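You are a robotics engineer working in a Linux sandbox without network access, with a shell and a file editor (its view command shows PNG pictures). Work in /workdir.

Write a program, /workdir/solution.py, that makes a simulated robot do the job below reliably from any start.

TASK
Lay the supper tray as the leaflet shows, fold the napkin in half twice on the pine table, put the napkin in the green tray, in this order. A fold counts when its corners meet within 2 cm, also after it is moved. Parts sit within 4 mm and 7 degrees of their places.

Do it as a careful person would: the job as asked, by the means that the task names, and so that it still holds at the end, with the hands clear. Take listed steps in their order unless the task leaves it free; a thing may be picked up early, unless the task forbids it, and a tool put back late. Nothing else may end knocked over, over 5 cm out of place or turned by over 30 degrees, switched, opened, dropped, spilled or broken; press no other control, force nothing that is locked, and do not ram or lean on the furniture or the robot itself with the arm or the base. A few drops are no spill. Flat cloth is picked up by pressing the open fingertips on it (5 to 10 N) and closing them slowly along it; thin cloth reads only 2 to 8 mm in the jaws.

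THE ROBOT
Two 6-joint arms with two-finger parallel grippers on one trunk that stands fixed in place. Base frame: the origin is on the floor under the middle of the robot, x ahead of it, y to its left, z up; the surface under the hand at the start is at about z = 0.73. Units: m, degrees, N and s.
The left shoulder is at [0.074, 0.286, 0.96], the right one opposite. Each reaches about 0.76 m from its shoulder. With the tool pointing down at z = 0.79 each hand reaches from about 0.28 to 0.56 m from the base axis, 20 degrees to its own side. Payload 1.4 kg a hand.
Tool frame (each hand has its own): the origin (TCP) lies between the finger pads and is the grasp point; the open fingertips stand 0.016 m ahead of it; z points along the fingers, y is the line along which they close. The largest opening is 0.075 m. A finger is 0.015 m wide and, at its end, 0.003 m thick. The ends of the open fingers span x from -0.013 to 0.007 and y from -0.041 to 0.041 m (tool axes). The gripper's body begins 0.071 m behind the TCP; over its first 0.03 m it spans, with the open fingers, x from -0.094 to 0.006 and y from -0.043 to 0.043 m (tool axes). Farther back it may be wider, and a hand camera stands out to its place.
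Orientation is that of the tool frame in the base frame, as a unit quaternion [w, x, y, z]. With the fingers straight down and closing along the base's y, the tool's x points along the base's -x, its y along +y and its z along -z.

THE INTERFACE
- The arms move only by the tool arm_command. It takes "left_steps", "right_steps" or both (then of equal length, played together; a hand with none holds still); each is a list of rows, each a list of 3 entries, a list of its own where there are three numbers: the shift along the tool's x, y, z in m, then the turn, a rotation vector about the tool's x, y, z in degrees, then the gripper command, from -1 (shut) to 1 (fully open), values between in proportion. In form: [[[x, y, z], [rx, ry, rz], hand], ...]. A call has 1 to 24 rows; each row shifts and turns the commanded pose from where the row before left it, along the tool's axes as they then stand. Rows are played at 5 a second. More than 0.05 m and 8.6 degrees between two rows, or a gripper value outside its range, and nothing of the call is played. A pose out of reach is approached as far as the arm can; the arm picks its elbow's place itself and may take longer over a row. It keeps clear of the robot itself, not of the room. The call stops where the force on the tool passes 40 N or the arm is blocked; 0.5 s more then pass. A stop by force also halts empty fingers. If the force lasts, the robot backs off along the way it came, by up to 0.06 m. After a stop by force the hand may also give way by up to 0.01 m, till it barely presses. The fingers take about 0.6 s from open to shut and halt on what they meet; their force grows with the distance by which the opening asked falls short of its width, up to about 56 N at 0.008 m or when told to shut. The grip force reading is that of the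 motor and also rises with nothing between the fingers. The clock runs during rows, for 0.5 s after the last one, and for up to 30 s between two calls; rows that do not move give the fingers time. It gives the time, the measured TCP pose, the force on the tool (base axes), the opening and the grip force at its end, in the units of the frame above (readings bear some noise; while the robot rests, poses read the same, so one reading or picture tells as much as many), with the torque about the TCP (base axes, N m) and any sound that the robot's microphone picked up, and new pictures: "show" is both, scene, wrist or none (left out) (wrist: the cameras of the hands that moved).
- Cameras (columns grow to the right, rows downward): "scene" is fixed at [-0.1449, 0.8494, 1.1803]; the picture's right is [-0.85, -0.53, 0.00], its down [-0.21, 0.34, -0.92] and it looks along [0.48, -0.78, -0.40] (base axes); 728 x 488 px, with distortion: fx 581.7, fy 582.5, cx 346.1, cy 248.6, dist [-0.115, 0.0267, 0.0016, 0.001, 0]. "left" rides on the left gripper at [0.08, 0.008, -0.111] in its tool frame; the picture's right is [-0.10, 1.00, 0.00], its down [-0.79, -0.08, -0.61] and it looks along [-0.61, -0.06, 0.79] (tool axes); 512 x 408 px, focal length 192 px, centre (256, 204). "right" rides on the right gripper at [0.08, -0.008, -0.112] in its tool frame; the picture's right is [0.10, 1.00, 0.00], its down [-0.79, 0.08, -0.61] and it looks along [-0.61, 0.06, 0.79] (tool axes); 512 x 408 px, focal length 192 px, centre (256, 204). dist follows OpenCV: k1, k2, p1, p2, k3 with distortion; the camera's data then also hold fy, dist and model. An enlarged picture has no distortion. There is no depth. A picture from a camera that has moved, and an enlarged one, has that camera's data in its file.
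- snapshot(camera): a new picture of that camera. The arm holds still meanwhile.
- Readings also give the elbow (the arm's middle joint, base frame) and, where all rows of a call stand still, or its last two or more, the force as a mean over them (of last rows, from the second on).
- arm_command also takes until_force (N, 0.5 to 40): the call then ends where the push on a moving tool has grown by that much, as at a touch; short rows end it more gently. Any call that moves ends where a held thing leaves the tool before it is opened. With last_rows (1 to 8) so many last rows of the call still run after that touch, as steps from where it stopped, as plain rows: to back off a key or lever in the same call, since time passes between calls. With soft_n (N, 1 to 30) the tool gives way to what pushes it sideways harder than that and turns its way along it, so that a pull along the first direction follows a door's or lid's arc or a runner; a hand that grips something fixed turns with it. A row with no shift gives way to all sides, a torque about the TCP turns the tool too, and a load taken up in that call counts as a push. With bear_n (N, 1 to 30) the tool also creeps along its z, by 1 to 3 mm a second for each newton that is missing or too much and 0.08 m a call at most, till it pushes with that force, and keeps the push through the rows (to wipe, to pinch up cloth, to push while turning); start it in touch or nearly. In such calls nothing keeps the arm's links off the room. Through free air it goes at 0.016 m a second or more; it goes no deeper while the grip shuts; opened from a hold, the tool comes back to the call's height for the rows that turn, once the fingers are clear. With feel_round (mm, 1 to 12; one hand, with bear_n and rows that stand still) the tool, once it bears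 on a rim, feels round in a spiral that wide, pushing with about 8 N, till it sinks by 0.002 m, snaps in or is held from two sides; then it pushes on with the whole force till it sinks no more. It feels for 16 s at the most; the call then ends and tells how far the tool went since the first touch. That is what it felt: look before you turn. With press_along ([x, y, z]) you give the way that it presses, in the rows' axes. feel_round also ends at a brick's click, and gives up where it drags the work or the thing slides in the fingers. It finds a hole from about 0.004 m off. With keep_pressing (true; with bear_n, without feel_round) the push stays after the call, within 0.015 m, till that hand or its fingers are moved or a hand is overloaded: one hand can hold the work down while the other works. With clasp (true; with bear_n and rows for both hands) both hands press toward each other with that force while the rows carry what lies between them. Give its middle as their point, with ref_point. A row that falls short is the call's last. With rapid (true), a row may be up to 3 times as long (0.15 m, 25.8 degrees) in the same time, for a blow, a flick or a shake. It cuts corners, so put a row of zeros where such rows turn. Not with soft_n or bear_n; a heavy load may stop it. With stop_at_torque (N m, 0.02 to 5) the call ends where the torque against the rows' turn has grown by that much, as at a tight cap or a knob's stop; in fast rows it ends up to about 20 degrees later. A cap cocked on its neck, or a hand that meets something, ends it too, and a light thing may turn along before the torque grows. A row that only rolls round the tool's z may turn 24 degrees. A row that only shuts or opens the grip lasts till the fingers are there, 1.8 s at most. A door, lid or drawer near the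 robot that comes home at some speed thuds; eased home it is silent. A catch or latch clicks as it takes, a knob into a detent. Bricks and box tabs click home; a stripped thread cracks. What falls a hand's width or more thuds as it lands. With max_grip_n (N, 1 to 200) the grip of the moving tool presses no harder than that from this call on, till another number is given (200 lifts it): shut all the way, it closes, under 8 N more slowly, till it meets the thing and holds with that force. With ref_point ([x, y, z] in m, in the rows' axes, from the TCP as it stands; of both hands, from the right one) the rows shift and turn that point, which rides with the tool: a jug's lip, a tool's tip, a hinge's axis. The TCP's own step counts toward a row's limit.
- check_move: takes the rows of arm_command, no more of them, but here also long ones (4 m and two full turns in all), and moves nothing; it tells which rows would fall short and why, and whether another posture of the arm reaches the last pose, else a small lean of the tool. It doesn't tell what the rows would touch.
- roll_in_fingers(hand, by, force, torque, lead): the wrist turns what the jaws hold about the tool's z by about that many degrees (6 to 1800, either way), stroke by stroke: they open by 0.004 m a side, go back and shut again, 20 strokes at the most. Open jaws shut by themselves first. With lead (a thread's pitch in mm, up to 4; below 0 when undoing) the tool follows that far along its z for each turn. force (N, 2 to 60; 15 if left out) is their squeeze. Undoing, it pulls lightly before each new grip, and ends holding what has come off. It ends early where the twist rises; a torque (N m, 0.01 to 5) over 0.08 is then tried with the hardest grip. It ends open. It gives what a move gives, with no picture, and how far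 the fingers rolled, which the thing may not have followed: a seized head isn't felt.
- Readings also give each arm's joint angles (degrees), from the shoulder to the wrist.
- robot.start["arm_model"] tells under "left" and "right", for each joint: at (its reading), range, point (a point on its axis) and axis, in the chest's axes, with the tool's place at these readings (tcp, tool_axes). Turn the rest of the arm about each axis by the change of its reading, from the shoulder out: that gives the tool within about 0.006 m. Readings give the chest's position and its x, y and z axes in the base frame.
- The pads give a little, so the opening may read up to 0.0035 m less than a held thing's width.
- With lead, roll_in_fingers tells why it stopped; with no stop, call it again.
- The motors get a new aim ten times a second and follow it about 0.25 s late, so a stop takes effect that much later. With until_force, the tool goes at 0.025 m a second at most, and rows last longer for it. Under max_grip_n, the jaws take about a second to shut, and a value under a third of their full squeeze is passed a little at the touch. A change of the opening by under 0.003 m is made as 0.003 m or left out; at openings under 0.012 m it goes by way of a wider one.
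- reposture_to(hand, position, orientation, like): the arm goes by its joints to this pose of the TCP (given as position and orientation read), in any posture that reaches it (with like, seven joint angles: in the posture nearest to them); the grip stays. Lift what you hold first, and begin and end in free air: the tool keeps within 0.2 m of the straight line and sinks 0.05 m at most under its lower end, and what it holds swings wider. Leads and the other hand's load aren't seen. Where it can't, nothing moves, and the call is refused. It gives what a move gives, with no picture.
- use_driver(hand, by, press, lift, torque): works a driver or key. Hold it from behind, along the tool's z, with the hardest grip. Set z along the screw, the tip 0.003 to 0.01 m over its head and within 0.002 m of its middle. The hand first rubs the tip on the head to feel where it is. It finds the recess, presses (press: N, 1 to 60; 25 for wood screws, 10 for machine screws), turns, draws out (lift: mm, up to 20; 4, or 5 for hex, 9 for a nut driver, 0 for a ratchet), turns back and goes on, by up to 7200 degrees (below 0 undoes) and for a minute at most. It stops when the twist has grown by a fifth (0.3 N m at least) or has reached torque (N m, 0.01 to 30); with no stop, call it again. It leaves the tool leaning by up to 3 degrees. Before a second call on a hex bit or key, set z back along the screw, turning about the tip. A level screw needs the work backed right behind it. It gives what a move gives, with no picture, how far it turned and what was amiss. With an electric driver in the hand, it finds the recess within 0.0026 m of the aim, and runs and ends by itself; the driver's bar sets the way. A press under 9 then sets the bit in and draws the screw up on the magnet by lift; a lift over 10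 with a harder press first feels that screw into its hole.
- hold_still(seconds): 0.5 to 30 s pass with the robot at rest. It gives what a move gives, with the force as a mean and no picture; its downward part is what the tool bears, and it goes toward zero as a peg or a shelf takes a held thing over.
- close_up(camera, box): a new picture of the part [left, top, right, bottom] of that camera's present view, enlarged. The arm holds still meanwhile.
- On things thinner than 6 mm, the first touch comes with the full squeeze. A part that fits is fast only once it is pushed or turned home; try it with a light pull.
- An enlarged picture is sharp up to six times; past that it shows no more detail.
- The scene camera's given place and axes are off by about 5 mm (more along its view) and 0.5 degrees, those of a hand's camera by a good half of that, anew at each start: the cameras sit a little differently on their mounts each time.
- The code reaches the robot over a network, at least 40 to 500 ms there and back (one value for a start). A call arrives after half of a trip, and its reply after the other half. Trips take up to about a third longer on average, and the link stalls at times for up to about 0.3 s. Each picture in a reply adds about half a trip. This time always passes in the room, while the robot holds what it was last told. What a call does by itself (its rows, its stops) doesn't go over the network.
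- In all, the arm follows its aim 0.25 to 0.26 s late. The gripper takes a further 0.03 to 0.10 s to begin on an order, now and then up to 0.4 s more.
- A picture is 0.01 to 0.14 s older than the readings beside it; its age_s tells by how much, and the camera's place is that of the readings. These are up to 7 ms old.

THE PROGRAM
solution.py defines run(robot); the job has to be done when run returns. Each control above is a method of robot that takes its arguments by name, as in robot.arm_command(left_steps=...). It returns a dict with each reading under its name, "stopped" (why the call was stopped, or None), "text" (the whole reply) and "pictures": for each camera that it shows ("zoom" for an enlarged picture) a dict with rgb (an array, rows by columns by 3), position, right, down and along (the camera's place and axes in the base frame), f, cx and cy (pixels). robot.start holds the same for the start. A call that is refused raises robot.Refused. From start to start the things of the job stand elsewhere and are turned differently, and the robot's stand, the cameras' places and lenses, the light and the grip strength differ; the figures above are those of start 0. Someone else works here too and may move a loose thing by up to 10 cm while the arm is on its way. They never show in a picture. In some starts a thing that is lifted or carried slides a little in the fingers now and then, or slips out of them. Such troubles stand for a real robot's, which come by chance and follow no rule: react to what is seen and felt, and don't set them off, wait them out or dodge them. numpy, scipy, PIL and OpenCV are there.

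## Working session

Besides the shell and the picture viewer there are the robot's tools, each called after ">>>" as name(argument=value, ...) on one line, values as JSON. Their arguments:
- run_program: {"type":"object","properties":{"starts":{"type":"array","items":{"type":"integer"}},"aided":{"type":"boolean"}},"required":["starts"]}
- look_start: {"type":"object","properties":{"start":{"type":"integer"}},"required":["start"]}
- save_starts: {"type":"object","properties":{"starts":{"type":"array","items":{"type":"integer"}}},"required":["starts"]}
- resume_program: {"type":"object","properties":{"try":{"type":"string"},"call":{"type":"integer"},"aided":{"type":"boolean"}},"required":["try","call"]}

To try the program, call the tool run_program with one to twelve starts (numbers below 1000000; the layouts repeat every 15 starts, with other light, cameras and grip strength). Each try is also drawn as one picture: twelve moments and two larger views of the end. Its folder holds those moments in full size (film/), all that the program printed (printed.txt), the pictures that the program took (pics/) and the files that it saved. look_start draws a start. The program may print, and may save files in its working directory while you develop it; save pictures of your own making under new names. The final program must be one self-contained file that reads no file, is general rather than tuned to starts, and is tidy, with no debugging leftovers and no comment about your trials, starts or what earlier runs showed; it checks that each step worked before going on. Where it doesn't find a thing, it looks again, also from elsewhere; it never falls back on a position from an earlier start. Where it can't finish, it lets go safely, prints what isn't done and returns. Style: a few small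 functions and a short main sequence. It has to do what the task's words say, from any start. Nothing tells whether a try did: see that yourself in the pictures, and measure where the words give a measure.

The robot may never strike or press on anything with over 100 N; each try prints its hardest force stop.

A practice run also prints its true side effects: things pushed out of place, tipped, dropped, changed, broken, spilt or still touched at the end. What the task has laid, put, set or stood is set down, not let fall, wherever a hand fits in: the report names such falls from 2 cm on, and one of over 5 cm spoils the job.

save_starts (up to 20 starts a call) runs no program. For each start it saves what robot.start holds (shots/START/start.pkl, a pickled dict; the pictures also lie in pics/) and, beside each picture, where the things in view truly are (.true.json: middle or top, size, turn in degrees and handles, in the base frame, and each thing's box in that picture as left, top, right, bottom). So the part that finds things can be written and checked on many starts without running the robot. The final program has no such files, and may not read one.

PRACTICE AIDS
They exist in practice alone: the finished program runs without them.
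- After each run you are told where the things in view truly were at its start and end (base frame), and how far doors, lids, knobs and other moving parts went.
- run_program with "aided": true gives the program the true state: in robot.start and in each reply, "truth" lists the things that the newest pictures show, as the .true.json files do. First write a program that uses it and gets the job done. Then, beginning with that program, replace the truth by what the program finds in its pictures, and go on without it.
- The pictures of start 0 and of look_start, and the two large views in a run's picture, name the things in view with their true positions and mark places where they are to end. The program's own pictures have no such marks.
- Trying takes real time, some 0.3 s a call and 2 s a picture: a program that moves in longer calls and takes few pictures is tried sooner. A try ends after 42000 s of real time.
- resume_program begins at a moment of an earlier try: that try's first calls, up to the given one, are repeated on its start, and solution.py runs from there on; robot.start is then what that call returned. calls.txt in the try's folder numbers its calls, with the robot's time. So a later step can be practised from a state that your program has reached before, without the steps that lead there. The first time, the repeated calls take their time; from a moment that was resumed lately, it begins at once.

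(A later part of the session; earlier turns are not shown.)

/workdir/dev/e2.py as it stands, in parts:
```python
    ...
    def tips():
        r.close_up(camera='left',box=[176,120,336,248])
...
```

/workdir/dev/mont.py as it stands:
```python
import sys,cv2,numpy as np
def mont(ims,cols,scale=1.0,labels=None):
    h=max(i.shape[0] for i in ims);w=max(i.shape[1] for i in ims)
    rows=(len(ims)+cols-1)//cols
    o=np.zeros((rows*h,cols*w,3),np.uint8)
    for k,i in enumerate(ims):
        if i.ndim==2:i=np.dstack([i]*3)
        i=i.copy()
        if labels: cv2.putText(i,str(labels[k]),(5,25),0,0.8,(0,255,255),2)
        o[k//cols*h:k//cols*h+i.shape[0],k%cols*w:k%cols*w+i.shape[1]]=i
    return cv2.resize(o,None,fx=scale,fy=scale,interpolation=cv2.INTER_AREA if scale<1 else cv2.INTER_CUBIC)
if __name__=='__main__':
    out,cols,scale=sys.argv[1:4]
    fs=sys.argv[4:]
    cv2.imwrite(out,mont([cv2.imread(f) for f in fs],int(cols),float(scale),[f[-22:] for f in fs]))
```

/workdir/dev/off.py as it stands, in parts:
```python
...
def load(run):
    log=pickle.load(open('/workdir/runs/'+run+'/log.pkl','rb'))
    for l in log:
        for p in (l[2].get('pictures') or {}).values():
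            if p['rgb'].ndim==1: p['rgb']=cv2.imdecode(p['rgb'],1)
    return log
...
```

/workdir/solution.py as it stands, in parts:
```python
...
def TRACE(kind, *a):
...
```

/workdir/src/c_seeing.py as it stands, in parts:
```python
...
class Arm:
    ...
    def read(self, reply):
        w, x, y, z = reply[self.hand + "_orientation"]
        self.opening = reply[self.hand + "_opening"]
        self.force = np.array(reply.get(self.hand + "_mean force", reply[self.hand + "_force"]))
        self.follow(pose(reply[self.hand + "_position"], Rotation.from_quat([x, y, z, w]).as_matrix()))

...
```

```bash
cd /workdir; cat src/j_folding.py
```

```text
# ---------------------------------------------------------------- folding the napkin

GATHERING = 0.049    # the opening from which the jaws gather the first fold
INSET = 0.016        # how far from the napkin's sides they do so


def extent(values):
    if len(values) < 10:
        raise Failed("the napkin's edge is not in sight")
    return np.quantile(values, (0.002, 0.998))


def ends_of(view, frame, height=0.0):
    """Where the napkin begins and ends along this frame's y axis."""
    x, y = cloth_points(from_above(view, TABLE + height), frame).T
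    TRACE("NOTE ends", np.round(extent(y[np.abs(x) < 0.02]) * 1e3))  # DEV
    return extent(y[np.abs(x) < 0.02])


def end_of_strip(view, frame, side):
    """How far the middle of the strip's left (1) or right (-1) end lies from this frame's origin."""
    x, y = cloth_points(from_above(view), frame).T
    edge = extent(y[np.abs(x) < 0.02])[int(side > 0)]
    near, far = extent(x[np.abs(y - edge + side * 0.025) < 0.01])
    middle = (2 * (min(near, far - 0.148) + NAPKIN / 4) + far - NAPKIN / 4) / 3    # the far hem is seen at a slant
    TRACE("NOTE end", round(middle * 1e3), round(edge * 1e3))  # DEV
    return np.array([np.clip(middle, -0.02, 0.02), edge, 0])


def side_of(view, frame):
    """Of the napkin's side at this frame's origin: where it begins and ends along x, and where it lies along y."""
    masks = from_above(view)
    masks["cloth"] = ndimage.binary_dilation(masks["cloth"], iterations=7, mask=masks["pale"])    # seen flat, it pales
    x, y = cloth_points(masks, frame).T
    outward = y * view.arm.side
    near, far = extent(x[(outward < -0.02) & (outward > -0.06)])
    TRACE("side", view.arm.hand, round(near * 1e3), round(far * 1e3))  # DEV
    return near, far, view.arm.side * extent(outward[np.abs(x) < 0.03])[1]


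def from_side(arm, frame, spot):
    """The tool's pose at this spot when it faces the napkin's side as squarely as the arm's reach allows."""
    for yaw in (90, 83, 76):
        with contextlib.suppress(Failed):
            choices = [frame[:3, :3] @ pointing(-arm.side * yaw, tilt) for tilt in range(5, 41, 5)]
            return tips_at(spot, reaching(arm, [spot, spot + HOVER * UP], choices, GATHERING))
    raise Failed("the napkin is out of reach")


def aim_at_middle(arms, frame, biases):
    """The hands' poses on the middles of the napkin's two sides, and how much of each side's length is in rucks."""
    sides = {arm: frame @ pose((0, arm.side * NAPKIN / 2, 0)) for arm in arms}
    targets = {arm: from_side(arm, frame, apply(sides[arm], (0, -arm.side * INSET, CLOTH))) for arm in arms}
    rucks = {}
    for (arm, view), bias in zip(hover(targets, GATHERING).items(), biases):
        near, far, edge = side_of(view, sides[arm])
        if abs(edge) > 0.025 or abs(near + far) > 0.06:
            spread_napkin(arms, rucked=True)
            raise Failed("the napkin's side is not where it was seen")
        spot = apply(sides[arm], ((near + far) / 2 + bias, edge - arm.side * INSET, CLOTH))
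        targets[arm] = from_side(arm, frame, spot)
        rucks[arm] = NAPKIN - (far - near)
    return targets, rucks


def pinch_ridge(frame, targets):
    """Pinch up a ridge across the napkin; how much farther ahead than it should each side then begins and ends."""
    press(targets, 9)
    for arm in targets:
        feel_height(arm, CLOTH)
    rub(targets, 0.018)
    TRACE("napkin", "gathered")  # DEV
    ease_off(targets, 0.005, 0.011)
    reply = shut(list(targets), 0.009, show="wrist")
    TRACE("napkin", "pinched")  # DEV
    sides = [side_of(look(arm, reply), pose(tip(arm) + arm.side * INSET * frame[:3, 1], frame[:3, :3]))[:2]
             for arm in targets]
    return np.subtract(sides, (0.015 - NAPKIN / 2, NAPKIN / 2 - 0.021)).T


def take_by_middle(arms):
    """Spread the napkin and pinch up its middle line, one hand at each side; its frame and the hands' poses."""
    biases = np.zeros(2)
    for leeway in np.linspace(0, 0.005, 9):    # each try leaves a crease
        frame = spread_napkin(arms, rucked=leeway > 0)
        targets, rucks = aim_at_middle(arms, frame, biases)
        rucked = {arm: targets[arm] for arm in arms if not -0.018 < rucks[arm] < 0.01 + 4 * leeway}
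        if not rucked:
            short, skews = pinch_ridge(frame, targets)
            # Where much of a side's near half seems to be missing, the green tray hides it.
            even = max([np.ptp([*skews, 0]), *short[short < 0.045]]) < 0.0095 + leeway
            if even and all(0.0004 < arm.opening < 0.004 for arm in arms):
                return frame, targets
            biases = np.clip(biases + 0.004 * np.sign(skews) * (np.abs(skews) > 0.008), -0.005, 0.005)
        print("Trying the first fold again:", "the napkin is rucked" if rucked else "its middle line was missed")
        smooth(rucked or targets)
    raise Failed("the fingers do not get hold of the napkin's middle line")


def rub(targets, opening):
    """Slowly close or open the fingers while they press at these poses."""
    stroke({arm: [(target, width, arm.load) for width in np.linspace(arm.asked, opening, 7)[1:]]
            for arm, target in targets.items()})


def smooth(targets):
    """Draw a ridge flat by opening the fingers while they press on either side of it."""
    grip(list(targets), 0.032)
    press(targets, 9)
    rub(targets, WIDE)
    TRACE("napkin", "smoothed")  # DEV
    ease_off(targets, 0.01, 0.03, HOVER)


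def place_for_strip(arm):
    """Where the napkin is to lie after its first fold: beyond the tray, its left end in easy reach of this arm."""
    def strain(middles, yaw):
        wrist = middles + (apply(flat_pose(0, 0, 0, yaw), (-0.085, 0.14, 0)) - arm.chain.points[0])[:2]
        too_far = np.maximum(np.linalg.norm(wrist, axis=1) - 0.455, 0)
        return (0.0004 * yaw) ** 2 + 0.015 * (middles[:, 1] - wish[1, 3]) ** 2 + 0.013 * too_far ** 2

    gaps = {"green tray": 0.05, "tray": 0.022, "stand": 0.025, "leaflet": 0.005}
    wish = flat_pose(arm.estimate.get("tray")[0] + 0.22, -0.125)
    return free_place(arm.estimate, (0.1, NAPKIN / 2), gaps, wish, strain)[0]


def fold_across(arms):
    """The first fold: lift the napkin by its middle line and lay it down with both halves trailing."""
    estimate, place = arms[0].estimate, place_for_strip(arms[1])
    TRACE("NOTE strip", np.round(place[:2, 3] - [estimate.get("tray")[0], 0], 3), round(yaw_of(place[:3, 0])))  # DEV
    frame, targets = take_by_middle(arms)
    axes = {arm: frame[:3, :3].T @ targets[arm][:3, :3] for arm in arms}
    half = np.linalg.norm(tip(arms[0]) - tip(arms[1])) / 2 + 0.001
    hem = apply(place, np.linspace((0.1, -half, 0.005), (0.1, half, 0.005), 9))
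    run = np.clip(min(box_gaps(estimate, hem + 0.05 * UP, ["leaflet"]).min() - 0.045,
                      0.66 - np.linalg.norm((hem[0] - arms[1].chain.points[0])[:2])), 0, 0.04)
    TRACE("NOTE strip", "run", round(run * 1e3))  # DEV

    def station(arm, base, x, height, lean):
        point = apply(base, (x, arm.side * half, height))
        leans = sorted(range(0, 61, 5), key=lambda other: abs(other - lean))
        return tips_at(point, reaching(arm, [point], [base[:3, :3] @ leaned(axes[arm], AHEAD, a) for a in leans], 0))

    move({arm: [shifted(arm.tool(), 0.04 * UP), station(arm, frame, 0, 0.175, 10),
                station(arm, place, 0.1 + run, 0.17, 40)] for arm in arms}, step=0.02)
    check_held(arms)
    # On this arc the cloth stays taut, so its hems trail and can't buckle under.
    way = [(0.095 + run, 0.15, 40), (0.0, 0.128, 40), (-0.052, 0.085, 35), (-0.078, 0.035, 25), (-0.09, 0.012, 25)]
    move({arm: [station(arm, place, *stop) for stop in way] for arm in arms}, step=0.02)
    check_held(arms)
    move({arm: [shifted(arm.tool(), (-0.002, 0, 0.004))] for arm in arms}, opening=0.016)
    move({arm: [shifted(arm.tool(), by) for by in ((-0.006, 0, 0.025), (0, 0, 0.075))] for arm in arms}, step=0.015)
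    expect_napkin(arms, place[:3, 3])


def layer_left(arm, end):
    """Whether cloth still lies flat beyond the outer finger, which then has taken the top layer alone."""
    beyond = np.abs((GRID - tip(arm)[:2]) @ end[:2, :2] - (0.015, 0.021)) < (0.01, 0.007)
    return from_above(glance(arm))["cloth"][beyond.all(axis=2)].mean() > 0.5


def scoop_end(arm, end):
    """Gather both layers at this frame's origin: one finger holds them down, the other sweeps in from the table.

    It tells the hand's axes, and the frame of the strip's end as it was last seen.
    """
    wide, narrow, force, depth = 0.052, 0.022, 6, 0.044
    axes = reaching(arm, [apply(end, (0, -0.02, height)) for height in (0, HOVER)],
                    [end[:3, :3] @ pointing(0, tilt) for tilt in range(20, 36, 2)], wide)

    def sweep(opening):
        rolled = leaned(axes, -end[:3, 1], np.degrees(step / opening))
        return finger_at(apply(end, (0, -depth, 2 * CLOTH)), rolled, -end[:3, 1], opening)

    # A thin hold means that the cloth slid away under the inner finger, so that finger is then set lower.
    for step, thinnest in ((0.002, 0.00205), (0.001, 0.0018), (0.0014, 0.0014)):
        end = end @ pose(end_of_strip(hover({arm: sweep(wide)}, wide)[arm], end, 1))
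        press({arm: sweep(wide)}, force)
        feel_height(arm, CLOTH)
        TRACE("tips", arm)  # DEV
        stroke({arm: [(sweep(opening), opening, force) for opening in np.linspace(wide, narrow, 8)[1:]]})
        ease_off({arm: advanced(arm.tool(), 0.3 * difference(arm.tool(), sweep(narrow)))}, 0.004, 0.008)
        TRACE("tips", arm)  # DEV
        shut([arm], 0.007, -0.011 * end[:3, 1] - 0.004 * UP)
        for _ in range(3):
            if arm.opening > 0.004:    # the hem stands across the jaws; it turns when they move off it
                grip([arm], 0.018, 2)
                steer({arm: shifted(arm.tool(), 0.006 * end[:3, 0])})
                shut([arm], 0.007, -0.005 * end[:3, 1] - 0.002 * UP)
                thinnest = min(thinnest, 0.0018)
                TRACE("NOTE unjam", round(arm.opening * 1e3, 1))  # DEV
        TRACE("tips", arm)  # DEV
        TRACE("picture0", arm)  # DEV
        TRACE("napkin", "scooped")  # DEV
        if thinnest < arm.opening < 0.004 and not layer_left(arm, end):
            return axes, end
        grip([arm], narrow, 2)
        move({arm: [shifted(arm.tool(), HOVER * UP)]}, step=0.012)
    raise Failed("the fingers do not hold the two layers neatly")


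def find_folded(arms, shares, within):
    """The frame of the napkin, which should be folded to these shares of its depth and width."""
    corners, model = find_napkin(arms)[0], SQUARE * (*shares, 0) * NAPKIN / 2
    frame = frame_of(corners, model)
    if np.linalg.norm(corners - apply(frame, model), axis=1).max() > within:
        raise Failed("the napkin's corners do not meet")
    return frame


def crease(arm, edge, spots, yaw, opening):
    """Press the fold at this frame's origin flat, with the fingertips at these spots."""
    def target(x, y):
        point = apply(edge, (x, y, 3 * CLOTH))
        choices = [edge[:3, :3] @ pointing(yaw, tilt) for tilt in (10, 15, 20, 25, 30, 35, 5)]
        return {arm: tips_at(point, reaching(arm, [point, point + HOVER * UP], choices, opening))}

    edge = edge @ pose(ends_of(hover(target(0, -0.02), opening)[arm], edge, 0.008)[1] * LEFT)
    for spot in spots:
        move({arm: [shifted(target(*spot)[arm], 0.04 * UP)]})
        press(target(*spot), 8)
        ease_off(target(*spot), 0.01, 0.025, 0.04)


def stripe_gaps(view, end):
    """Where along this frame's x axis the stripe next to the napkin's open end is covered or bent."""
    x, y = ((GRID[from_above(view, TABLE + 4 * CLOTH)["white"]] - end[:2, 3]) @ end[:2, :2]).T
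    bins, lines = np.linspace(-0.06, 0.06, 16), []
    for skew in np.arange(-0.25, 0.26, 0.05):
        cells = np.histogram2d(x, y - skew * x, (bins, np.linspace(0.018, 0.066, 13)))[0]
        lines += list((cells[:, 1:] + cells[:, :-1]).T > 0)
    return bins[1:][~max(lines, key=np.sum)] - 0.004


def lay_wings(arm, end):
    """Where a corner of the top layer stays turned back, hook a finger under it and tip it over; the end's frame."""
    arc = np.array([(0.03, 0.105, 0.06), (0.03, 0.105, 0.011), (0.04, 0.062, 0.01), (0.045, 0.055, 0.022),
                    (0.047, 0.04, 0.029), (0.05, 0.02, 0.022), (0.05, 0.005, 0.012), (0.05, -0.02, 0.011),
                    (0.05, -0.02, 0.06)])
    choices = [leaned(pointing(0, tilt), -LEFT, lean) for lean in (20, 10, 0) for tilt in (20, 15, 25, 30, 10, 35, 5)]
    side = 0
    for _ in range(4):
        above = apply(end, (0, 0.04, 0.04))
        axes = reaching(arm, [above + HOVER * UP], [end[:3, :3] @ pointing(0, tilt) for tilt in (20, 25, 30)], 0.016)
        view = look(arm, move({arm: [tips_at(above + HOVER * UP, axes)]}, opening=0.016, show="wrist"))
        end = end @ pose(ends_of(view, end)[0] * LEFT)
        gaps = stripe_gaps(view, end)
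        TRACE("NOTE gaps", np.round(gaps * 1e3))  # DEV
        TRACE("napkin", "wings")  # DEV
        if not len(gaps):
            break
        side = -side if side and np.ptp(gaps) > 0.06 else np.copysign(1, gaps.mean())
        points = apply(end, arc * (side, 1, 1))
        axes = reaching(arm, points, [end[:3, :3] @ choice for choice in choices], 0)
        skim(arm, [tips_at(point, axes) for point in points], 0.0)
    return end


def press_corner(arm, end):
    """Stroke the outermost corner out and press it down, as it may have been bent."""
    points = apply(end, [(0.035, 0.055, 0.05), (0.035, 0.055, 0.011), (0.063, 0.022, 0.01)])
    axes = reaching(arm, points, [end[:3, :3] @ pointing(0, tilt) for tilt in (20, 15, 25, 30, 10, 35, 5)], 0.028)
    skim(arm, [tips_at(point, axes) for point in points], 0.028)
    target = tips_at(points[-1] - 0.007 * UP, axes)
    stroke({arm: [(target, arm.asked, force) for force in (0, 3, 6, 8, 8)]})
    ease_off({arm: target}, 0.01, 0.025, HOVER)


def fold_along(arms):
    """The second fold: roll the strip's left end over to its right end, low above the cloth, and stroke it out."""
    left, right = arms
    strip = find_folded(arms, (0.48, 1), 0.02)
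    TRACE("napkin", "FOLD1")  # DEV
    move({left: [lookout(0.3, 0.2, 1.02, -10, 15)]})
    # Left round, the first fold is a stiff tube that would wind up instead of bending over.
    first_fold = strip @ flat_pose(-0.24 * NAPKIN, 0.08, 0, 90)
    crease(right, first_fold, [(x, -0.012) for x in (-0.05, -0.03, 0.03, 0.05)], -90, 0.04)
    TRACE("scene", apply(strip, (0, 0.08, 0)), 0.12)  # DEV
    TRACE("napkin", "pressed")  # DEV
    axes, taken = scoop_end(right, strip @ pose(NAPKIN / 2 * LEFT))
    TRACE("scene", tip(right), 0.12)  # DEV
    beyond, end = (tip(right) - taken[:3, 3]) @ strip[:3, 0], strip @ pose(-NAPKIN / 2 * LEFT)
    last = reaching(right, [apply(end, (0, y, 0.01)) for y in (-0.02, 0.04)],
                    [end[:3, :3] @ pointing(0, tilt) for tilt in (20, 25, 30, 15)], 0.016)

    def station(y, height):
        point, share = apply(end, (beyond + 0.001, y, height)), np.interp(y, (0.12, 0.25), (1, 0))
        return tips_at(point, reaching(right, [point], [turn(share * turn_of(last @ axes.T)) @ axes], 0))

    way = [(0.279, 0.034), (0.244, 0.052), (0.14, 0.052), (0.08, 0.045)]
    for stops in (way, way[-1:], way[-1:]):
        reply = move({right: [station(*stop) for stop in stops]}, step=0.012, show="wrist")
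        check_held([right])
        slid = end_of_strip(look(right, reply), end, -1)
        end = end @ pose(slid)
        if slid[1] > -0.012:
            break
    # The farther the other end has slid toward the hand, the more cloth hangs beyond the jaws.
    surplus = np.clip(NAPKIN - 0.011 - (taken - end)[:3, 3] @ strip[:3, 1], 0, 0.015)
    TRACE("NOTE surplus", round(surplus * 1e3, 1))  # DEV
    move({right: [station(0.048 + surplus, 0.045), station(0.036 + surplus, 0.018)]}, step=0.012)
    TRACE("napkin", "down")  # DEV
    move({right: [station(0.034 + surplus, 0.013)]}, step=0.006, opening=0.016)
    move({right: [station(-0.0225, 0.011), station(-0.0225, 0.06)]}, step=0.012)
    end = lay_wings(right, end)
    press_corner(right, end)
    expect_napkin(arms, apply(end, (0, NAPKIN / 4, 0)))
    TRACE("scene", apply(end, (0, 0.08, 0)), 0.14)  # DEV


def take_by_fold(arm, edge):
    """Slide one finger under the fold at this frame's origin and shut the other on it; the hand's tilt and depth."""
    wide, lift, outward = 0.04, 0.027, edge[:3, 1]
    axes = reaching(arm, [apply(edge, (0, y, z)) for y, z in ((-0.03, 0.02), (0, 0.02), (0, 0.02 + HOVER))],
                    [edge[:3, :3] @ leaned(pointing(0, tilt), -LEFT, lean)
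                     for lean in (58, 52, 45) for tilt in np.arange(5, 41, 2.5)], wide)

    def below(y, height=0.002, opening=wide, flatter=0):
        return finger_at(apply(edge, (0, y, height)), leaned(axes, -outward, flatter), outward, opening)

    more = next((more for more in (8, 4) if ease_of(arm, below(-0.008, lift, 0, more), 0) > 0.7), 0)
    TRACE("NOTE more", more)  # DEV
    # A thin hold has only the outer layer. A fold that has no overhang gets one when its foot is pushed in.
    for depth, thinnest in ((0.019, 0.00185), (0.029, 0.0016), (0.036, 0.001)):
        fold = ends_of(hover({arm: below(0.012)}, wide)[arm], edge, 0.008)[1]
        if abs(fold) > 0.03:
            raise Failed("the fold is not where it was seen")
        press({arm: below(fold + 0.01)}, 2.5)
        felt = (arm.tool() - below(0))[2, 3]
        stroke({arm: [(below(fold + y, felt + 0.002), wide, 0.3) for y in np.linspace(0.01, -depth - 0.003, 6)]})
        TRACE("drift", "under", {arm: below(fold - depth, felt + 0.002)})  # DEV
        TRACE("tips", arm)  # DEV
        # The better the jaws are in line with the cloth, the less they roll its outer layer round the fold.
        rows = [(0.008, wide, more / 2)] + [(lift - 0.3 * width, width, more) for width in np.linspace(wide, 0, 7)]
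        stroke({arm: [(below(fold - depth, felt + height, width, flatter), width, 0)
                      for height, width, flatter in rows]})
        TRACE("tips", arm)  # DEV
        TRACE("HELD", round(arm.opening * 1e3, 1))  # DEV
        TRACE("napkin", "held")  # DEV
        if arm.opening > thinnest:
            return np.degrees(np.arcsin(edge[:3, 0] @ axes[:, 2])), depth
        grip([arm], wide, 2)
        move({arm: [below(fold + 0.015, felt + lift)]}, step=0.015)
    raise Failed("the fingers do not get hold of the fold")


def draw_into_tray(arm, tilt, depth):
    """Draw the napkin over the green tray's rim, its open end trailing, and lay it down inside."""
    green = arm.estimate.where("green tray") @ pose(max(0.018 - depth, -0.01) * LEFT)

    def station(y, height, lean):
        for ahead, back, raised in itertools.product((0, 0.01, 0.025), range(0, 41, 8), (0, 12, 24)):
            axes = green[:3, :3] @ leaned(pointing(0, tilt - back), -LEFT, lean - raised)
            target = tips_at(apply(green, (ahead, y, height)), axes)
            if ease_of(arm, target, 0.016) > 0.6 and allowed(arm, [shifted(target, -0.005 * AHEAD)], arm.asked):
                TRACE("station", ahead, back, raised)  # DEV
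                return target
        raise Failed("the green tray is out of reach")

    move({arm: [shifted(arm.tool(), (0, 0.02, 0.03))]}, step=0.012)
    for stop in [(-0.17, 0.075, 42), (-0.07, 0.065, 42), (0, 0.055, 42), (0.066, 0.04, 30), (0.07, 0.025, 25)]:
        move({arm: [station(*stop)]}, step=0.016)
        check_held([arm])
    TRACE("scene", tip(arm) - (0, 0.06, 0.02), 0.17)  # DEV
    TRACE("napkin", "carried")  # DEV
    grip([arm], 0.016, 2)
    for stop in [(0.1, 0.07, 25), (0.08, 0.13, 12)]:
        move({arm: [station(*stop)]}, step=0.02)


def put_away(arms):
    """Crease the napkin's last fold, take it there and put it in the green tray."""
    left, right = arms
    edge = find_folded(arms, (0.48, 0.51), 0.027) @ pose(NAPKIN / 4 * LEFT)
    TRACE("napkin", "FOLD2")  # DEV
    crease(right, edge, [(x, -0.02) for x in (0.04, -0.04, 0)], 0, 0.014)    # so that it can't roll when it is gripped
    TRACE("napkin", "creased")  # DEV
    if np.linalg.norm((edge[:3, 3] - left.chain.points[0])[:2]) > 0.655:    # too far for the left hand
        spot = apply(edge, (0, -0.025, 2 * CLOTH))
        pull({right: [(spot, spot + 0.06 * edge[:3, 1])]})
        edge = edge @ pose(0.06 * LEFT)
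        TRACE("napkin", "drawn")  # DEV
    move({right: [shifted(right.tool(), (-0.035, 0, 0.065)), lookout(0.33, -0.33, 0.95, 20, 5)]})
    TRACE("scene", edge[:3, 3], 0.12)  # DEV
    draw_into_tray(left, *take_by_fold(left, edge))
    masks = overview(arms, TABLE + GREEN_RIM)
    inside = np.abs(cloth_points(masks, left.estimate.where("green tray"))).max(axis=1) < GREEN_HALF + 0.005
    TRACE("NOTE inside", round(inside.mean(), 3), len(inside))  # DEV
    TRACE("scene", left.estimate.get("green tray")[:3], 0.14)  # DEV
    TRACE("napkin", "TRAY")  # DEV
    if inside.mean() < 0.95:
        raise Failed("the napkin is not inside the green tray")
```

```bash
cd /workdir/dev; cat t173.py; cat show2.py
```

```text
import glob,re,itertools,numpy as np,os,pickle,cv2
from mont import mont
np.set_printoptions(linewidth=220,suppress=True,precision=1)
rows=[]
for f in sorted(glob.glob('/workdir/runs/*_start*/out.txt')):
    run=int(f.split('/')[-2][:3]); s=int(f.split('start')[1].split('/')[0])
    if run<89: continue
    t=open(f,errors='ignore').read()
    if 'napkin FOLD1' not in t or 'napkin pinched' not in t: continue
    j=t.index('napkin FOLD1'); i=t.rindex('napkin pinched',0,j); k=t.rindex('napkin seen',0,i)
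    g=lambda key,at:(lambda m:(np.array(eval(m[0]))*1e3,float(m[1])*1e3-730))(re.findall(r'napkin %s (\[\[.*\]\]) (\S+)'%key,t[at:])[0])
    c0,_=g('seen',k); ga,gz=g('gathered',k); p,pz=g('pinched',i); a,az=g('FOLD1',j)
    def ax(c):
        y=(c[1]+c[2]-c[0]-c[3])[:2]; y/=np.linalg.norm(y); return np.array([[y[1],-y[0]],y])
    M=ax(a); L=(a[2]-a[1])[:2]@M.T; M0=ax(c0)
    S=[list(map(int,x)) for x in re.findall(r'side left (-?\d+) (-?\d+)',t[k:j])]
    fl=lambda x:np.array(x.split(),float)
    dp=fl(re.findall(r'drift press \[(.*?)\]',t[k:i])[-1])[:2]@M0.T; de=fl(re.findall(r'drift ease \[(.*?)\]',t[k:i])[-1])[:2]@M0.T
    H=re.findall(r'HELD \[(.*?),',t[k:i])[-1]
    n=int(re.findall(r'\n#(\d+) t=',t[:i])[-1])
    pic=None
    try:
        im=pickle.load(open(f[:-7]+'log.pkl','rb'))[n][2]['pictures']['left']['rgb']; pic=cv2.imdecode(im,1)[130:230,176:336,::-1]
    except Exception: pass
    rows.append(dict(run=run,s=s,L=L,az=az,gz=gz,pz=pz,S=S,dp=dp,de=de,H=H,mg=((ga-c0)[[1,2],:2]@M0.T).ravel(),mp=((p-c0)[[1,2],:2]@M0.T).ravel(),pic=pic,len0=np.linalg.norm(c0[1]-c0[2]),tries=t[:j].count('napkin gathered')))
pickle.dump(rows,open('/tmp/r173.pkl','wb'))
rows.sort(key=lambda r:r['L'][0]-r['L'][1])
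for r in rows[:24]+rows[50:60]: print(r['run'],r['s'],'L%d'%(r['s']%15),np.round(r['L']),'z %.0f %.0f %.0f'%(r['gz'],r['pz'],r['az']),'len %.0f'%r['len0'],r['S'],'dp',r['dp'],'de',r['de'],r['H'],np.round(r['mg']),np.round(r['mp']),r['tries'])
for nm,R in (('bad',[r for r in rows if r['L'][0]-r['L'][1]<-20]),('good',[r for r in rows if r['L'][0]-r['L'][1]>=-20])):
    for k in ('dp','de','mg','mp'): print(nm,len(R),k,np.mean([r[k] for r in R],0),np.std([r[k] for r in R],0))
    print(np.mean([r['S'][0]+r['S'][-1] for r in R],0))
R=[r for r in rows[:16]+rows[40:100:4] if r['pic'] is not None]
cv2.imwrite('m1.jpg',mont([cv2.resize(r['pic'],None,fx=2,fy=2,interpolation=cv2.INTER_CUBIC) for r in R],5,1.0,['%d %s'%(r['s'],np.round(r['L']).astype(int)) for r in R]))
import sys,pickle,cv2
from mont import mont
# show2.py cols scale run:i,j,a-b[cam] ...
ims=[];lab=[]
for a in sys.argv[3:]:
    run,idx=a.split(':'); log=pickle.load(open('/workdir/runs/'+run.replace('_','_start')+'/log.pkl','rb'))
    for t in idx.split(','):
        cam=t[-1] if t[-1].isalpha() else ''; t=t.rstrip('lrs'); lo,hi=(t.split('-')*2)[:2]
        for i in range(int(lo),min(int(hi)+1,len(log))):
            for c,p in (log[i][2].get('pictures') or {}).items():
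                c=log[i][1].get('camera',c)
                if cam and c[0]!=cam: continue
                im=p['rgb']; im=(cv2.imdecode(im,1) if im.ndim==1 else im)[...,::-1]
                f=min(512/im.shape[1],408/im.shape[0])
                if f<1: im=cv2.resize(im,None,fx=f,fy=f,interpolation=cv2.INTER_AREA)
                ims.append(im);lab.append(f'{run.split("_")[1]}:{i}{c[0]}')
cv2.imwrite('/workdir/dev/m1.jpg',mont(ims,int(sys.argv[1]),float(sys.argv[2]),lab))
```

```bash
cd /workdir/dev; cat > t175.py <<'E'
import glob,re,pickle,cv2,numpy as np
from mont import mont
R=[]
for f in sorted(glob.glob('/workdir/runs/136_start*/out.txt')):
    s=int(f.split('start')[1].split('/')[0]); log=pickle.load(open(f[:-7]+'log.pkl','rb'))
    for m in re.finditer(r'PINCH (\d+) h (\d+) line (-?\d+) tips \[(.*?)\]',open(f).read()):
        n,h,l=map(int,m.groups()[:3]); tips=eval('['+m.group(4)+']')
        for k,c in enumerate(('left','right')):
            im=log[n][2]['pictures'][c]['rgb']; im=cv2.imdecode(im,1)[130:230,176:336,::-1]
            R.append((k,tips[k],s,l,im))
for k in (0,1):
    Q=sorted([r for r in R if r[0]==k],key=lambda r:r[1])
    cv2.imwrite('m%d.jpg'%(k+1),mont([cv2.resize(r[4],None,fx=2,fy=2,interpolation=cv2.INTER_CUBIC) for r in Q],6,0.9,['%d l%d z%.0f'%(r[2],r[3],r[1]) for r in Q]))
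E
python3 t175.py
```

```text
(no output)
```

View /workdir/dev/m1.jpg

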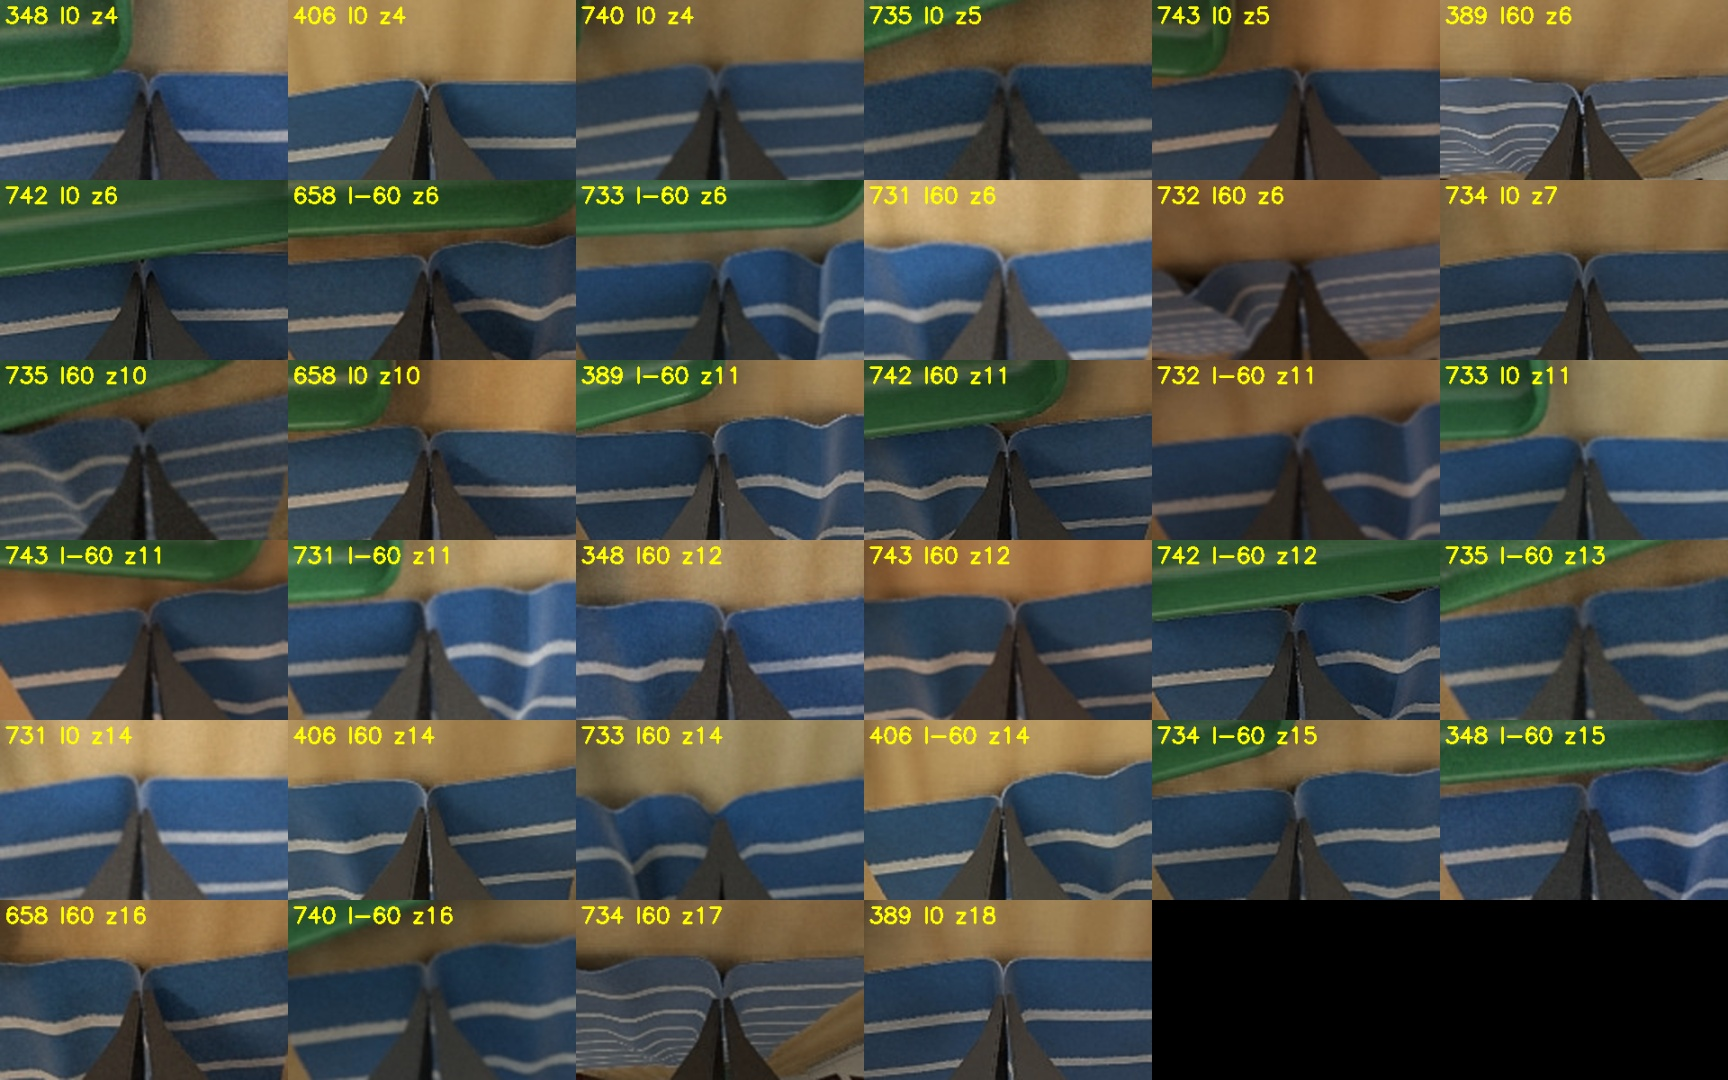

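```bash
cd /workdir; python3 dev/build.py final; cp solution.py dev/final_137.py; wc -l solution.py; awk 'length>120' solution.py; grep -c "TRACE\|DEV" solution.py; python3 -c "import ast;ast.parse(open('solution.py').read())"
```

```text
1935 lines
1935 solution.py
0
```

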